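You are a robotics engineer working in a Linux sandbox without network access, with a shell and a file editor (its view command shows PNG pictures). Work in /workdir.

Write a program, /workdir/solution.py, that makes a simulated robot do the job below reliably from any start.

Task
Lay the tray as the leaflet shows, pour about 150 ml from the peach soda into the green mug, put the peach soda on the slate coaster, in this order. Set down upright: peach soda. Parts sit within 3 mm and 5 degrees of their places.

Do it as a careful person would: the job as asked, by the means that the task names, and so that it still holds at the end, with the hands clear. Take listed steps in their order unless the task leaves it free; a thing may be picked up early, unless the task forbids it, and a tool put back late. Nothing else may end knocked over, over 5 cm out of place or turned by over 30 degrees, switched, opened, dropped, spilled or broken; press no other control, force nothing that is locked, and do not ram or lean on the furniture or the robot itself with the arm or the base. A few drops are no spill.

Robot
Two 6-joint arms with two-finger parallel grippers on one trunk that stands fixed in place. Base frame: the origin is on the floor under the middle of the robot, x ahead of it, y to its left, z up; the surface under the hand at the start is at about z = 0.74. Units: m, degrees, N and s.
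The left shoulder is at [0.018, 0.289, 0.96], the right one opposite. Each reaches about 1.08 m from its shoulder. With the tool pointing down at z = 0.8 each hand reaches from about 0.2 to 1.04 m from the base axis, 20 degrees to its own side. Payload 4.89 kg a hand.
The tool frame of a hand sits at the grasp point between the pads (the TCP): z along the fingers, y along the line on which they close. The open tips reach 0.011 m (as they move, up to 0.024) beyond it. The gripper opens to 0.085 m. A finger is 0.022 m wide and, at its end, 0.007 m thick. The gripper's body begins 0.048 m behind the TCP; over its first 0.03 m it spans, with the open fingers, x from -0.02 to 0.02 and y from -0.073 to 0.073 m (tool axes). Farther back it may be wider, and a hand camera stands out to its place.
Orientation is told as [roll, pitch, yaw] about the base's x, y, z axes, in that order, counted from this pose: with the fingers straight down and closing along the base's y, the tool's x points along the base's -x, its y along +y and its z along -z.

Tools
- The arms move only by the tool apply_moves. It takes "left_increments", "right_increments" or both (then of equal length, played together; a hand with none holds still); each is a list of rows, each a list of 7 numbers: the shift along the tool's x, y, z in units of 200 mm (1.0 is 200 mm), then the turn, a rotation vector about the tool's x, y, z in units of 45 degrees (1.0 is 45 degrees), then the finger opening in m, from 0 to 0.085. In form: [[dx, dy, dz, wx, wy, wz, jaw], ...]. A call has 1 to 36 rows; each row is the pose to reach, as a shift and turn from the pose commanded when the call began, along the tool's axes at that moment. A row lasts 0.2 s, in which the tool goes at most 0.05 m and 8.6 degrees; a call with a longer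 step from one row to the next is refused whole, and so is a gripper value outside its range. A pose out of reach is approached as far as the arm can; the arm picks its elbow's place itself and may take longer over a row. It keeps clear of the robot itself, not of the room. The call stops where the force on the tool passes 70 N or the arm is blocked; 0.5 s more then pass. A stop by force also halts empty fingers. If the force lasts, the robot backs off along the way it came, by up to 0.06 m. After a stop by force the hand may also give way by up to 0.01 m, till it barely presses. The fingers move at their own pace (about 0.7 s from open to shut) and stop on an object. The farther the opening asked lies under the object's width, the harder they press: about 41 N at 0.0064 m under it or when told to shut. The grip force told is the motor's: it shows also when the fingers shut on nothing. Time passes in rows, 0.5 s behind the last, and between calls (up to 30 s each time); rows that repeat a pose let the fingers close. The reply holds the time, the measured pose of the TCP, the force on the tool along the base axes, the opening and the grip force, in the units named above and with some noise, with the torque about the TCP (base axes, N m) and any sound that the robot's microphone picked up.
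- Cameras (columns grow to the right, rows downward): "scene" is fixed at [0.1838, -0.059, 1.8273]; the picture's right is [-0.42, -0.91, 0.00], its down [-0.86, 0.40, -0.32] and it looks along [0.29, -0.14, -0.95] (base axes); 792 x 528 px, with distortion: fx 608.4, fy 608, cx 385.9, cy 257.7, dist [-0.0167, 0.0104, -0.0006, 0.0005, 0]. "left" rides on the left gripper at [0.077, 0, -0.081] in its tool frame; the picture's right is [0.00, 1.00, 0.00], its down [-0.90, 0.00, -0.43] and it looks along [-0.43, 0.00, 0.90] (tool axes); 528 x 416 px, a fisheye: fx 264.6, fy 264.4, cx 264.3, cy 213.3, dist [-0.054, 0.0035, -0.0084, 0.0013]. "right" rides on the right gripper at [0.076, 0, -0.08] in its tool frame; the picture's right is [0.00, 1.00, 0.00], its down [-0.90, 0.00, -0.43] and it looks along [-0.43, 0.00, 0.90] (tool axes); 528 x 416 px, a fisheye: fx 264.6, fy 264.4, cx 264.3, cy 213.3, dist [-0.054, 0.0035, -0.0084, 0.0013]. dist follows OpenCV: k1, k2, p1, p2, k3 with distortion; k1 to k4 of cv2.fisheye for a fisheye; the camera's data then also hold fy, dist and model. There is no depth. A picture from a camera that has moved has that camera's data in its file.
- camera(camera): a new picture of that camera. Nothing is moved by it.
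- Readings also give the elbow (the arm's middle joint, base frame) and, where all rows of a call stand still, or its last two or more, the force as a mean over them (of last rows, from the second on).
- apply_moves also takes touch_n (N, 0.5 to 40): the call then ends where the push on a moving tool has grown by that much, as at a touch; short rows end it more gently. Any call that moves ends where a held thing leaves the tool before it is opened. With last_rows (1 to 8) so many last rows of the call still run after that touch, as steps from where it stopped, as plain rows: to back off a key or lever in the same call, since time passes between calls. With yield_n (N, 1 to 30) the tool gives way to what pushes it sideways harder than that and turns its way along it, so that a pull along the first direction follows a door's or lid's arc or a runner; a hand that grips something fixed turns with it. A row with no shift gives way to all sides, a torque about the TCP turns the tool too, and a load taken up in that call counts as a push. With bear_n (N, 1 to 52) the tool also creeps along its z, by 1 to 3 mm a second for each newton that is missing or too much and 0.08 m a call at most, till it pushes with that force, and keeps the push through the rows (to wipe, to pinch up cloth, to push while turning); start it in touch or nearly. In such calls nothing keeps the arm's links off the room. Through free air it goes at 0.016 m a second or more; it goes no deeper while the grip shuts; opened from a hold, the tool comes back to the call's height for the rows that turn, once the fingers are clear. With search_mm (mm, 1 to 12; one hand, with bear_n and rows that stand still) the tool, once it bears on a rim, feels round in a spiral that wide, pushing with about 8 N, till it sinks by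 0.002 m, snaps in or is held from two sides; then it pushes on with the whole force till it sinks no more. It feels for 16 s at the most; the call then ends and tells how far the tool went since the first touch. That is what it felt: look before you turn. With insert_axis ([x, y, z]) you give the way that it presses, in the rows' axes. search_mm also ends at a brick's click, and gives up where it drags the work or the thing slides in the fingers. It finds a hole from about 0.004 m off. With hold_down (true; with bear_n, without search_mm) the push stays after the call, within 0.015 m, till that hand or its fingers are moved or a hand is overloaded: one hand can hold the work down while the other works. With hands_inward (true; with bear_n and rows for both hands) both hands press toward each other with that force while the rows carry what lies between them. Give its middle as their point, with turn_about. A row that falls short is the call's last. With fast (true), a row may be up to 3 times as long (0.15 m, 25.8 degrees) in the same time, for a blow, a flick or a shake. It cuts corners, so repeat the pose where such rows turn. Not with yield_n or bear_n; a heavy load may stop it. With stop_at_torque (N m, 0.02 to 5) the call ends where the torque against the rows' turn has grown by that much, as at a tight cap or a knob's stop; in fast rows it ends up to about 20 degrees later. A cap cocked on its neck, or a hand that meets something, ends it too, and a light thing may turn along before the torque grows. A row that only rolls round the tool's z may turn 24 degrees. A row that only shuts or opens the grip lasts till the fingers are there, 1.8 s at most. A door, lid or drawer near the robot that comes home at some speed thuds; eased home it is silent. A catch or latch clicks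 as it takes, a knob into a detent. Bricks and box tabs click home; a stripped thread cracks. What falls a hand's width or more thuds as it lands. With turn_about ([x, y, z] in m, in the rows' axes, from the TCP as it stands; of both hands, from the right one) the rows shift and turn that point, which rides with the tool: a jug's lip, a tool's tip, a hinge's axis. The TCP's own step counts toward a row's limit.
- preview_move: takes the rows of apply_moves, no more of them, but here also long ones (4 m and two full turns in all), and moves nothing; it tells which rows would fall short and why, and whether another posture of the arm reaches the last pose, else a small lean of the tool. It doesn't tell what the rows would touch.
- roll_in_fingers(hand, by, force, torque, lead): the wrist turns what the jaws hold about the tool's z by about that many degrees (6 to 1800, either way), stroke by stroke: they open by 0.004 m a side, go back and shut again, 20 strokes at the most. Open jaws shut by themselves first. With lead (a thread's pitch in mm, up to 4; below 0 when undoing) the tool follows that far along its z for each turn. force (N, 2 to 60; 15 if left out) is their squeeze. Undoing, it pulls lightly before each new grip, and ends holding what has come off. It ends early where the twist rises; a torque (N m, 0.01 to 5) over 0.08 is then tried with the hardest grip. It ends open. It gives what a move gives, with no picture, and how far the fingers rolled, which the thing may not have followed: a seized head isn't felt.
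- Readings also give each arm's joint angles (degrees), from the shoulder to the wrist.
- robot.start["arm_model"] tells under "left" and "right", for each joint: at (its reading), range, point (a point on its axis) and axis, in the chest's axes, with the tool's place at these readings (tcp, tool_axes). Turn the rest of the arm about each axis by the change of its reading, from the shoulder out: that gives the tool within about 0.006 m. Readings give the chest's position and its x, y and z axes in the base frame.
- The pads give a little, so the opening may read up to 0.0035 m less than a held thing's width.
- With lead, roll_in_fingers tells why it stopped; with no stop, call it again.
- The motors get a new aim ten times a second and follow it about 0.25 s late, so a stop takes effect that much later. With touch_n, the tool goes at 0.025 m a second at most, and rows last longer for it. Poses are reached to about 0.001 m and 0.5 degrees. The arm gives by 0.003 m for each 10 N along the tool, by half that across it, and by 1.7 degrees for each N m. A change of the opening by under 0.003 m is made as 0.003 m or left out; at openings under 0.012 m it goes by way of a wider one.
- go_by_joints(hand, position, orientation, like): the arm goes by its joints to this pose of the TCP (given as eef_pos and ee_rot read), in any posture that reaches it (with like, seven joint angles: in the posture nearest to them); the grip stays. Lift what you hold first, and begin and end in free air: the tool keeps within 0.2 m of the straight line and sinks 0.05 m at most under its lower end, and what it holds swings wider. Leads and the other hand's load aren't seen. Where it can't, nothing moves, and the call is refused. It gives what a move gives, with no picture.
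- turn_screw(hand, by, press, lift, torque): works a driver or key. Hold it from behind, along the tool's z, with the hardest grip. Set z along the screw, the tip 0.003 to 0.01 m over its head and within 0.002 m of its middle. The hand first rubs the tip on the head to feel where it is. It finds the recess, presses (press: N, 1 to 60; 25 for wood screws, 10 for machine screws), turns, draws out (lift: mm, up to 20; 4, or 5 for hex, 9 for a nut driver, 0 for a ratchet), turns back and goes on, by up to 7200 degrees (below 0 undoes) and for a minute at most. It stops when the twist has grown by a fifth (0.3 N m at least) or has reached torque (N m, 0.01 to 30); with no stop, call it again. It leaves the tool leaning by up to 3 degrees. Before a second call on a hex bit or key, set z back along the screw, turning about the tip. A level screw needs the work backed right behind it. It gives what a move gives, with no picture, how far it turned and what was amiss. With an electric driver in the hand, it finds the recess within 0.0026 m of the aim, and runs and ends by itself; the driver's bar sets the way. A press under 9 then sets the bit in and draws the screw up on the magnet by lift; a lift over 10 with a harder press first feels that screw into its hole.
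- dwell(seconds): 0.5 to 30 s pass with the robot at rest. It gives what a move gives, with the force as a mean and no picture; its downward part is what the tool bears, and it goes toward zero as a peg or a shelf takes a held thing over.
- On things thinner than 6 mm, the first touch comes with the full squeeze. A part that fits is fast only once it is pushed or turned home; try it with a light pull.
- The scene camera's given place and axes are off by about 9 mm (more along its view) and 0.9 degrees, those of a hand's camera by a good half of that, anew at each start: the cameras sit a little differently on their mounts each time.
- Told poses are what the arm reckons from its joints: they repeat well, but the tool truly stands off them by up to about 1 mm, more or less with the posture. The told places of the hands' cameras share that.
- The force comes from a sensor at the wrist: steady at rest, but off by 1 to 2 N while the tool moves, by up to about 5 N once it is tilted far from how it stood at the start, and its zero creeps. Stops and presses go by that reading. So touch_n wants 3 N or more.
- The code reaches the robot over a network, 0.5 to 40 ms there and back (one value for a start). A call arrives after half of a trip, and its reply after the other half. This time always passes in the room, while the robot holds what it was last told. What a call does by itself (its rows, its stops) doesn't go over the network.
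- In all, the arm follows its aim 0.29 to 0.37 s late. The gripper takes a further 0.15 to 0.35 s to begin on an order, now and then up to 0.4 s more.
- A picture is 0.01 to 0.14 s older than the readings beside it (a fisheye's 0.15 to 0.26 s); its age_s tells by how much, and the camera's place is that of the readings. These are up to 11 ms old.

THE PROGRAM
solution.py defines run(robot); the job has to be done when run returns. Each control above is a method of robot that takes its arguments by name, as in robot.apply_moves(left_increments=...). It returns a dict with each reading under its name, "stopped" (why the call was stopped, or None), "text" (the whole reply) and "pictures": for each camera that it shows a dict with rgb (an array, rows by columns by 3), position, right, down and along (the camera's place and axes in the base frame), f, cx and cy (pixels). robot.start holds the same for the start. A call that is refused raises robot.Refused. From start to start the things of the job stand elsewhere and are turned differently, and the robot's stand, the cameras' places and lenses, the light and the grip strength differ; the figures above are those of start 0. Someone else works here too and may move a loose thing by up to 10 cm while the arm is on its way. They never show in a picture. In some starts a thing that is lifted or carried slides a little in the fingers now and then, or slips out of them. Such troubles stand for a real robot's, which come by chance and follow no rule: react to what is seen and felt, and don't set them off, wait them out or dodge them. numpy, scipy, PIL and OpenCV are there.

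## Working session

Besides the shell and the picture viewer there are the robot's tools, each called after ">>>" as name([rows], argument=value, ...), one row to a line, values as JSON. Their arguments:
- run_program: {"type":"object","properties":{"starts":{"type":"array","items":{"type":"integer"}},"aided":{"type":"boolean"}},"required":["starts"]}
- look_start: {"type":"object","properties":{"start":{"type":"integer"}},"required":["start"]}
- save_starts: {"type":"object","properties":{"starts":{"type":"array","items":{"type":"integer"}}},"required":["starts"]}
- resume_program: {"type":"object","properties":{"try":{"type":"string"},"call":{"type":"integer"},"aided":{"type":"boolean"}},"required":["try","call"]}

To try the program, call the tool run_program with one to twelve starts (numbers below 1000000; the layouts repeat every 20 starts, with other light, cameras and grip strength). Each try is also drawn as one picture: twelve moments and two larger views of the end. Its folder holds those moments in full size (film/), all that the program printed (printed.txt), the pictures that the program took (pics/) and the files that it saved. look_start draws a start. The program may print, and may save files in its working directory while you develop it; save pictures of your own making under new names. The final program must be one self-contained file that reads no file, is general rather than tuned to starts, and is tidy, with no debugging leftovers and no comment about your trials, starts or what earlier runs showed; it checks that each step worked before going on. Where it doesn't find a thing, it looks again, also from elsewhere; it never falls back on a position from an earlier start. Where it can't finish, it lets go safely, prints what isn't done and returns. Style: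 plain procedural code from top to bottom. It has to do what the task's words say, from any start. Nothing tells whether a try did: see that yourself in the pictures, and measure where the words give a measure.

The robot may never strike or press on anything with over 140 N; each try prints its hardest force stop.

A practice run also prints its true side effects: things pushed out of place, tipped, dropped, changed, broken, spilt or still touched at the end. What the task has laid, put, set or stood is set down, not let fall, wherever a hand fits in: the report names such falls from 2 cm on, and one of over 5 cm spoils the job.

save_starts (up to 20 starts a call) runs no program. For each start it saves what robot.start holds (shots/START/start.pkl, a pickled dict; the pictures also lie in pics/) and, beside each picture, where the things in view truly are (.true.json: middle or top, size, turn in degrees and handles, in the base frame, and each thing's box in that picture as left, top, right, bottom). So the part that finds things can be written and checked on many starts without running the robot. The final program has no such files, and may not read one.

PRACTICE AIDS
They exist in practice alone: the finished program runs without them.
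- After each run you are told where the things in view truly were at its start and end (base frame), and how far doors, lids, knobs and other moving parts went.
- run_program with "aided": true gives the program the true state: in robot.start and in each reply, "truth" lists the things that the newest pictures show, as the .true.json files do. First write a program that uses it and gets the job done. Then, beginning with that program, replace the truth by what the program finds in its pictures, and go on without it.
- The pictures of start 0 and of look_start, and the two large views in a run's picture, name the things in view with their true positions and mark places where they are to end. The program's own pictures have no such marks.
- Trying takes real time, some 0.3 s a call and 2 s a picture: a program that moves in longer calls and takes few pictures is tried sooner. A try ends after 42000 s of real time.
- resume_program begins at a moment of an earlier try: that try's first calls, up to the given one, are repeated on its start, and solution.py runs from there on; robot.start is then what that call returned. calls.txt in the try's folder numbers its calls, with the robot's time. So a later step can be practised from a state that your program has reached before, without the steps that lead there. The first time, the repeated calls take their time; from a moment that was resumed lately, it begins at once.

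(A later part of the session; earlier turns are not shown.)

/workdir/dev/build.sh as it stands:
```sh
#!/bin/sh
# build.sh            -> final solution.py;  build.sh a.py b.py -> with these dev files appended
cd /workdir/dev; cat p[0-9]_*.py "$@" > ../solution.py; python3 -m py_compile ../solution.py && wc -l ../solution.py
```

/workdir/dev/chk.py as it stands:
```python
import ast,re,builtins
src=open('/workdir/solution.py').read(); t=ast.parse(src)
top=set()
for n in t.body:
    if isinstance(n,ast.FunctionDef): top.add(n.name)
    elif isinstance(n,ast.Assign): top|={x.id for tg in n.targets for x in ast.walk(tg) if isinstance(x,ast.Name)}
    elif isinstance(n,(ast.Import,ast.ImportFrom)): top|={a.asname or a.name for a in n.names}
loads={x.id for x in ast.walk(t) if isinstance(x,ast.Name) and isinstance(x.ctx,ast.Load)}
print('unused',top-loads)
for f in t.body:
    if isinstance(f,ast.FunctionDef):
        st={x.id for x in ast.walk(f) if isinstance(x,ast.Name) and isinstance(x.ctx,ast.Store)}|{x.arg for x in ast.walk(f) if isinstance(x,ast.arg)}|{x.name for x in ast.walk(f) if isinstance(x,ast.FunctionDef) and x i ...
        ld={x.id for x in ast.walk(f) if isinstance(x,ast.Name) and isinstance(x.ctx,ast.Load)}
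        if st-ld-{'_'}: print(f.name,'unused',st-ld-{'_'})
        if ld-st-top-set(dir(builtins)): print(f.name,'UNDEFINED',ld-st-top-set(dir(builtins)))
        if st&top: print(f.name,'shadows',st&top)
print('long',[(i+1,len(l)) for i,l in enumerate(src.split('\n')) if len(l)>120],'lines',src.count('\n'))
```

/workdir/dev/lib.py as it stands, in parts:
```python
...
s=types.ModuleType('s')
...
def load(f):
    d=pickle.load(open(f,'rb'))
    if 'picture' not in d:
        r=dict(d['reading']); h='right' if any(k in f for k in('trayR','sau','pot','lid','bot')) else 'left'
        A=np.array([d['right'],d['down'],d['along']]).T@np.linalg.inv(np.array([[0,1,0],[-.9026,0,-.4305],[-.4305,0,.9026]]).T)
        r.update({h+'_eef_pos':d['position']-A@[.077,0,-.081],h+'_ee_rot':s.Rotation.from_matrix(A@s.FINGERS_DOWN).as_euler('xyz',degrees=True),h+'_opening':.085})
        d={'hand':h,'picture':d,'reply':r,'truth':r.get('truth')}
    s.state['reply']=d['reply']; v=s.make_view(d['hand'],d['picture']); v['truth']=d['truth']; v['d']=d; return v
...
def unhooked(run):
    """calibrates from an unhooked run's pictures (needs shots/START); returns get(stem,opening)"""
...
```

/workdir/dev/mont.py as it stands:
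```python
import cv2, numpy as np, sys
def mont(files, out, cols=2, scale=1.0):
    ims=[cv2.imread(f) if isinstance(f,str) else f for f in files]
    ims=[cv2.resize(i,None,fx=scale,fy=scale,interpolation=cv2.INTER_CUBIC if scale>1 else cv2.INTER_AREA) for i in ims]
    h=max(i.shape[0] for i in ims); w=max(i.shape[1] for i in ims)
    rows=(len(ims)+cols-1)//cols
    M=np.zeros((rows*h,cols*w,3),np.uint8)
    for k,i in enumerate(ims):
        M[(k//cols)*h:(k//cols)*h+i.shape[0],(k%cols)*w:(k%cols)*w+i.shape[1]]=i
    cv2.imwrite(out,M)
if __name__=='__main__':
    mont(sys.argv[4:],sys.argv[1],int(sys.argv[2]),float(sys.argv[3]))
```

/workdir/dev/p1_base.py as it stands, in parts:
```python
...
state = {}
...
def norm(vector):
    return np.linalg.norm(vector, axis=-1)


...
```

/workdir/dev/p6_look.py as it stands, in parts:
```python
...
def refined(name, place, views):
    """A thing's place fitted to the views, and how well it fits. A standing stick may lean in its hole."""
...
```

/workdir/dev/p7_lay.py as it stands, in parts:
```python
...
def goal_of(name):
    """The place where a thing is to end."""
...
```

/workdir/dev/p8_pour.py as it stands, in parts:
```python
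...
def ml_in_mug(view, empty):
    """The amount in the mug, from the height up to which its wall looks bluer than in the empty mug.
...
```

View /tmp/a1.png

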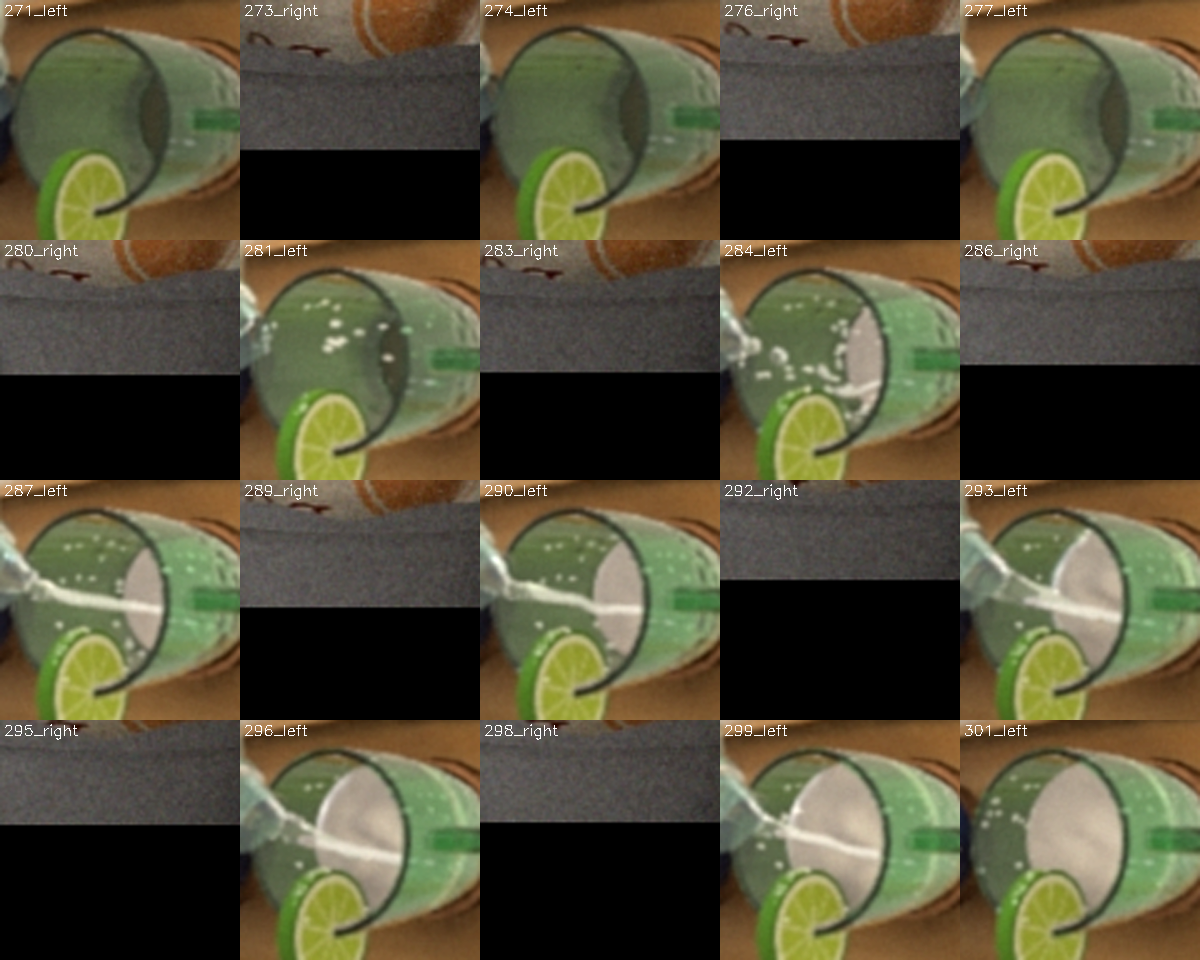

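```bash
cd /workdir/dev; ls; cat p8_pour.py
```

```text
a.png
b.png
bak1
bak10
bak11
bak12
bak2
bak3
bak4
bak5
bak6
bak7
bak8
bak9
build.sh
c.png
cal.pkl
cal0.pkl
cal0.py
chk.py
dropper.py
dry.py
e1.py
ed.py
fallen
foam.py
geo.py
hooks.py
lib.py
m0.png
m1.png
m2.png
m3.png
m4.png
meas0.py
mk23.py
mkstate.py
mont.py
mugs.pkl
o0
o1
p1_base.py
p2_cam.py
p3.bak
p3_edges.py
p4_find.py
p5_arm.py
p6_look.py
p7_lay.py
p8_pour.py
p9_run.py
pics.py
pics2.py
pm.py
sl.sh
slipdata.py
st.py
t1.py
t10.py
t11.py
t12.py
t13.py
t14.py
t15.py
t16.py
t17.py
t18.py
t19.py
t2.py
t20.py
t21.py
t22.py
t23.py
t24.py
t25.py
t26.py
t27.py
t28.py
t29.py
t3.py
t30.py
t31.py
t32.py
t33.py
t34.py
t35.py
t36.py
t37.py
t38.py
t39.py
t4.py
t40.py
t41.py
t42.py
t43.py
t44.py
t45.py
t46.py
t5.py
t6.py
t7.py
t8.py
t9.py
t_cal.py
t_cal2.py
t_cal3.py
t_err.py
t_find.py
t_hand.py
t_leaf.py
t_lev.py
t_load.py
t_low.py
t_mug.py
t_out.py
t_plan.py
t_pour.py
t_surv.py
t_tune.py
x1.py
x10.py
x11.py
x12.py
x13.py
x14.py
x15.py
x16.py
x17.py
x18.py
x19.py
x2.py
x20.py
x21.py
x22.py
x23.py
x3.py
x4.py
x5.py
x6.py
x7.py
x8.py
x9.py
xdev.py
xlib.py
# ---------------------------------------------------------------- pouring

WANTED_ML, MUG_FLOOR, FOAM_SECONDS = 150.0, 0.01, 10.0
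# The bottle's lip by its tilt: how far it stays short of the mug's middle, and how high over the rim.
LIP_TILTS = (0, 30, 50, 65, 75, 85, 95)
LIP_SHORT = (0.06, 0.025, 0.006, 0.006, 0.006, 0.006, 0.008)
LIP_HIGH = (0.23, 0.16, 0.09, 0.046, 0.03, 0.021, 0.018)
SAFE_TILT, FIRST_TILT, LAST_TILT, ML_PER_DEGREE = 55.0, 66.0, 105.0, 18.0


def mug_radius(height):
    return np.interp(height, [MUG_FLOOR, MUG_HEIGHT], [0.0284, 0.0339])


def wall_blueness(view, heights):
    """How blue the mug's far wall looks along rings at these heights, away from the lime."""
    mug = state["things"]["mug"][0]
    around = heading(bearing(mug - camera_pose(view)[0]) - SIDE[view["hand"]] * np.linspace(-20, 50, 29))
    wall = mug + mug_radius(heights)[:, None, None] * around + heights[:, None, None] * UP
    return sample(view["image"], project(view, wall)) @ [0.0, -0.55, 1.0]


def ml_in_mug(view, empty):
    """The amount in the mug, from the height up to which its wall looks bluer than in the empty mug.

    The stream and its drops are bluer too, so the least changed part of each ring counts.
    """
    heights = np.arange(0.002, 0.0855, 0.0005)
    change = np.percentile(wall_blueness(view, heights) - wall_blueness(empty, heights), 30, axis=1)
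    steps = [min(change[k - 8:k].mean(), np.median(change[:k]) + 0.04) - change[k + 1:k + 9].mean()
             for k in range(8, len(heights) - 8)]
    if max(steps) < 0.03:
        return 0.0
    wet_below = np.cumsum(np.clip(change / 0.04 - 1, -1, 1))[8:-8]
    k = 8 + int(np.argmax(steps + 0.0003 * wet_below))
    wet, dry = change[k - 8:k - 4].mean(), change[k + 5:k + 9].mean()
    level = heights[k - 6] + 0.0005 * (np.clip((change[k - 6:k + 7] - dry) / max(wet - dry, 0.01), 0, 1).sum() - 0.5)
    return max(1e6 * np.pi * mug_radius((level + MUG_FLOOR) / 2) ** 2 * (level - MUG_FLOOR), 1.0)


def pouring_poses(hand, yaw, tilts):
    """The poses in which the bottle is tilted so far toward yaw, its lip over the mug and beside the lime."""
    _, (point, axes) = state["load"][hand]
    aim = state["things"]["mug"][0] + MUG_HEIGHT * UP - 0.004 * SIDE[hand] * heading(yaw + 90)
    poses = []
    for tilt in tilts:
        lip = aim - np.interp(tilt, LIP_TILTS, LIP_SHORT) * heading(yaw) + np.interp(tilt, LIP_TILTS, LIP_HIGH) * UP
        pose = pose_of(lip, turn(UP, yaw) @ turn(Y, tilt) @ axes.T)
        poses.append(shifted(pose, -tool_axes(pose) @ (point + axes @ [BOTTLE_MOUTH, 0.0, BOTTLE_HEIGHT])))
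    return np.array(poses)


def tilt_bottle(hand, yaw, tilt, rest=0):
    start = tilt_of(combined(measured(hand), state["load"][hand][1]))
    tilts = np.linspace(start, tilt, 2 + int(abs(tilt - start) / 7))[1:]
    go(hand, pouring_poses(hand, yaw, tilts), step=0.049, swing=8.4, rest=rest)


def pouring_yaw(hand):
    def cost(yaw):
        poses = pouring_poses(hand, yaw, LIP_TILTS)
        return awkwardness(hand, poses, state["jaw"][hand], ["mug"], 0.0 * UP).max() + abs(abs(yaw) - 50) / 10
    return min(-SIDE[hand] * np.arange(20, 61, 5), key=cost)


def watch(watcher, point, busy):
    """Look at a point from its side with the free hand, clear of the other hand's busy poses."""
    side = SIDE[watcher]
    poses = np.array([pose_at(point + [ahead, side * aside, 1.3 * aside - 0.02], 0, 0, -side * 30)
                      for aside in np.arange(0.11, 0.2, 0.01) for ahead in (0.04, 0.07, 0.01)])
    room = clearance(watcher, poses, hand_balls(WIDE), other_poses=busy)
    return look_from(watcher, poses[np.argmax(np.minimum(room, 0.02) - (slack(watcher, poses) < 0))])


def pour(hand, yaw, empty, tilt, poured):
    """Tilt the bottle on, watching the level, till the mug holds enough; then tilt back. Returns the last tilt."""
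    tilt_bottle(hand, yaw, tilt)
    history = [(state["reply"]["t"] - 0.8, poured)] * 2
    while True:
        check_load(hand)
        seen = ml_in_mug(take_view(OTHER[hand]), empty)
        level_lost = poured > 0.6 * WANTED_ML and seen < poured - 20
        poured = np.clip(seen, poured - 3, poured + 35)
        history.append((state["reply"]["t"], poured))
        rate = max((poured - history[-3][1]) / (history[-1][0] - history[-3][0]), 0.0)
        missing = WANTED_ML + 1.5 - poured
        if missing <= 0.45 * rate or level_lost or tilt >= LAST_TILT or len(history) > 60:
            break
        wanted_rate = np.clip((missing - 1.1 * rate) / 1.5, 10, 20)
        tilt += np.clip(0.75 * rate / ML_PER_DEGREE + 0.5 * (wanted_rate ** 0.5 - rate ** 0.5), -1.5, 2.5)
        tilt_bottle(hand, yaw, tilt)
    tilt_bottle(hand, yaw, SAFE_TILT)
    return tilt


def held_by_the_middle(hand):
    check_load(hand)
    foot, axes = state["load"][hand][1]
    return -foot @ axes[:, 2] < GRIPS["bottle"].height + 0.012


def fetch(name):
    """Bring the bottle to the mug. Where it slides far down on the way, set it back and take it anew."""
    for _ in range(4):
        hand = take(name)
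        if held_by_the_middle(hand):
            yaw = pouring_yaw(hand)
            travel(hand, pouring_poses(hand, yaw, [0])[0], rest=2)
            if held_by_the_middle(hand):
                return hand, yaw
        put_back(hand)
    raise RuntimeError(f"the {name} keeps sliding in the fingers")


def serve(name):
    """Take the bottle and pour the wanted amount into the mug."""
    hand, yaw = fetch(name)
    watcher = OTHER[hand]
    view = watch(watcher, state["things"]["mug"][0] + MUG_HEIGHT * UP, pouring_poses(hand, yaw, LIP_TILTS))
    if not still_there("mug", [view], 0.4):
        raise RuntimeError("the mug is not under the bottle")
    try:
        tilt_bottle(hand, yaw, SAFE_TILT, rest=2)
        check_load(hand)
        tilt_bottle(hand, yaw, SAFE_TILT)
        empty, tilt, poured = take_view(watcher), FIRST_TILT, 0.0
        for _ in range(3):
            if poured < WANTED_ML - 15:
                tilt = pour(hand, yaw, empty, tilt, poured) - 3
                poured = ml_in_mug(take_view(watcher), empty)
            if poured < WANTED_ML - 15:
                wait(FOAM_SECONDS)
                poured = ml_in_mug(take_view(watcher), empty)
    finally:
        if is_holding(hand):
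            tilt_bottle(hand, yaw, 0)
    print(f"About {poured:.0f} ml are in the mug.")
    if poured < 0.7 * WANTED_ML:
        raise RuntimeError("too little soda came out of the bottle")
    park(watcher)
```

```bash
cd /workdir/dev; sed -i 's/MUG_HEIGHT \* UP - 0.004 \* SIDE\[hand\] \* heading(yaw + 90)/MUG_HEIGHT * UP - 0.01 * SIDE[hand] * heading(yaw + 90)/' p8_pour.py; grep -n "0.01 \* SIDE" p8_pour.py; ./build.sh; python3 chk.py; wc ../solution.py; diff ../solution.py bak12/solution.py; cat t39.py
```

```text
44:    aim = state["things"]["mug"][0] + MUG_HEIGHT * UP - 0.01 * SIDE[hand] * heading(yaw + 90)
2010 ../solution.py
unused {'run'}
pads_outline unused {'eye'}
run UNDEFINED {'trouble'}
long [] lines 2010
 2010 12013 96592 ../solution.py
1870c1870
<     aim = state["things"]["mug"][0] + MUG_HEIGHT * UP - 0.01 * SIDE[hand] * heading(yaw + 90)
---
>     aim = state["things"]["mug"][0] + MUG_HEIGHT * UP - 0.004 * SIDE[hand] * heading(yaw + 90)
# t39.py RUNNO : last watcher view of each try, with marks at the 130 / 150 / 170 ml levels
from lib import *
import json,io,contextlib
hs=np.linspace(.01,.088,400); V=np.cumsum(np.pi*s.mug_radius(hs)**2)*(hs[1]-hs[0])*1e6; ims=[]
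for d in sorted(glob.glob(f'/workdir/runs/{sys.argv[1]}_*')):
    run=d.split('/')[-1]
    with contextlib.redirect_stdout(io.StringIO()): get=unhooked(run)
    F=sorted(glob.glob(d+'/pics/*t.json')); P=[tuple(np.round(json.load(open(f))['position'],3)) for f in F]
    n=[(s.norm(np.array(P)-p)<.002).sum() for p in P]; W=[f for f,p in zip(F,P) if s.norm(np.subtract(p,P[int(np.argmax(n))]))<.002]
    e,v=get(W[0].split('/')[-1][:-5]),get(W[-1].split('/')[-1][:-5])
    s.state['things']['left saucer']=s.goal_of('left saucer'); mug=s.refined('mug',s.goal_of('mug'),[e])[0][0]
    ar=s.heading(s.bearing(mug-s.camera_pose(v)[0])+np.array([-50,-46,-42,8,12,16])*s.SIDE[v['hand']])
    C=[(mug+s.mug_radius(h)*ar+h*s.UP,c) for h,c in zip(np.interp([130,150,170],V,hs),((255,0,0),(0,0,255),(255,0,0)))]
    im=draw(v,C,mug+[0,0,.075],half=40,k=4,gain=1.4); cv2.putText(im,run[-3:],(3,16),0,.6,(255,255,0),2); ims.append(im)
mont(ims,'/tmp/a1.png',5)
```

>>> save_starts(starts=[240,241,242,243,244,245,246,247,248,249])

```text
shots/240: start.pkl, pics/000_scene.true.json, pics/000_right.true.json, pics/000_left.true.json
shots/241: start.pkl, pics/000_scene.true.json, pics/000_right.true.json, pics/000_left.true.json
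shots/242: start.pkl, pics/000_scene.true.json, pics/000_right.true.json, pics/000_left.true.json
shots/243: start.pkl, pics/000_scene.true.json, pics/000_right.true.json, pics/000_left.true.json
shots/244: start.pkl, pics/000_scene.true.json, pics/000_right.true.json, pics/000_left.true.json
shots/245: start.pkl, pics/000_scene.true.json, pics/000_right.true.json, pics/000_left.true.json
shots/246: start.pkl, pics/000_scene.true.json, pics/000_right.true.json, pics/000_left.true.json
shots/247: start.pkl, pics/000_scene.true.json, pics/000_right.true.json, pics/000_left.true.json
shots/248: start.pkl, pics/000_scene.true.json, pics/000_right.true.json, pics/000_left.true.json
shots/249: start.pkl, pics/000_scene.true.json, pics/000_right.true.json, pics/000_left.true.json
```

```bash
cd /workdir/dev; OMP_NUM_THREADS=1 python3 t39.py 053; ls -la /tmp/a1.png
```

```text
-rw-r--r-- 1 agent agent 1222261 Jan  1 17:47 /tmp/a1.png
```

View /tmp/a1.png

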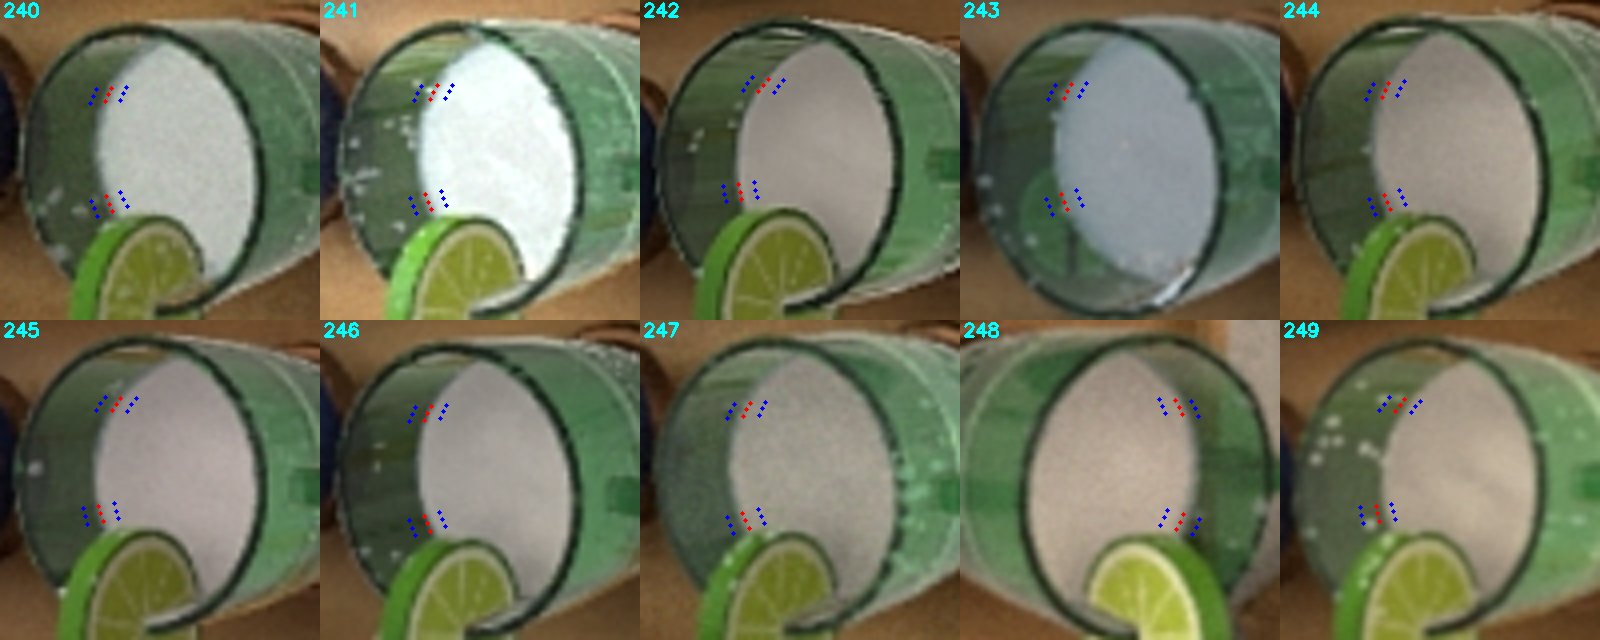

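```bash
cd /workdir/dev; cat > t47.py <<'E'
# t47.py RUNNO : level readings through each pour
from lib import *
import json,io,contextlib
for d in sorted(glob.glob(f'/workdir/runs/{sys.argv[1]}*')):
    run=d.split('/')[-1]
    with contextlib.redirect_stdout(io.StringIO()): get=unhooked(run)
    F=sorted(glob.glob(d+'/pics/*t.json')); P=[tuple(np.round(json.load(open(f))['position'],3)) for f in F]
    n=[(s.norm(np.array(P)-p)<.002).sum() for p in P]; W=[f for f,p in zip(F,P) if s.norm(np.subtract(p,P[int(np.argmax(n))]))<.002]
    V=[get(w.split('/')[-1][:-5]) for w in W]
    s.state['things']['left saucer']=s.goal_of('left saucer'); s.state['things']['mug']=s.refined('mug',s.goal_of('mug'),[V[0]])[0]
    print(run[-3:],W[1].split('/')[-1],[int(s.ml_in_mug(v,V[1])) for v in V[2:]])
E
OMP_NUM_THREADS=1 python3 t47.py 053
```

```text
240 232_left.json [0, 0, 0, 0, 0, 0, 0, 0, 0, 19, 37, 61, 77, 93, 110, 125, 136, 145, 152, 149]
241 250_left.json [0, 0, 0, 0, 0, 0, 0, 0, 0, 18, 39, 60, 79, 98, 113, 127, 137, 145, 152, 150]
242 234_left.json [0, 0, 0, 0, 0, 0, 0, 0, 2, 24, 42, 63, 79, 97, 114, 126, 137, 145, 152, 151]
243 244_left.json [0, 0, 0, 0, 0, 0, 0, 11, 17, 38, 62, 82, 96, 111, 128, 136, 150, 148]
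244 246_left.json [0, 0, 0, 0, 0, 0, 0, 0, 17, 39, 59, 78, 96, 112, 125, 138, 147, 154, 154]
245 249_left.json [0, 0, 0, 0, 0, 0, 0, 0, 12, 31, 52, 73, 95, 106, 124, 136, 144, 154, 151]
246 249_left.json [0, 0, 0, 0, 0, 0, 0, 0, 0, 25, 47, 69, 86, 102, 117, 133, 145, 149, 147]
247 247_left.json [0, 0, 0, 0, 0, 0, 0, 0, 20, 29, 57, 77, 94, 110, 125, 136, 145, 152, 155]
248 228_right.json [0, 0, 0, 0, 0, 0, 0, 0, 0, 23, 38, 61, 81, 98, 115, 127, 138, 146, 155, 156]
249 250_left.json [0, 0, 0, 0, 0, 0, 0, 0, 0, 0, 22, 27, 47, 96, 127, 142, 139]
```

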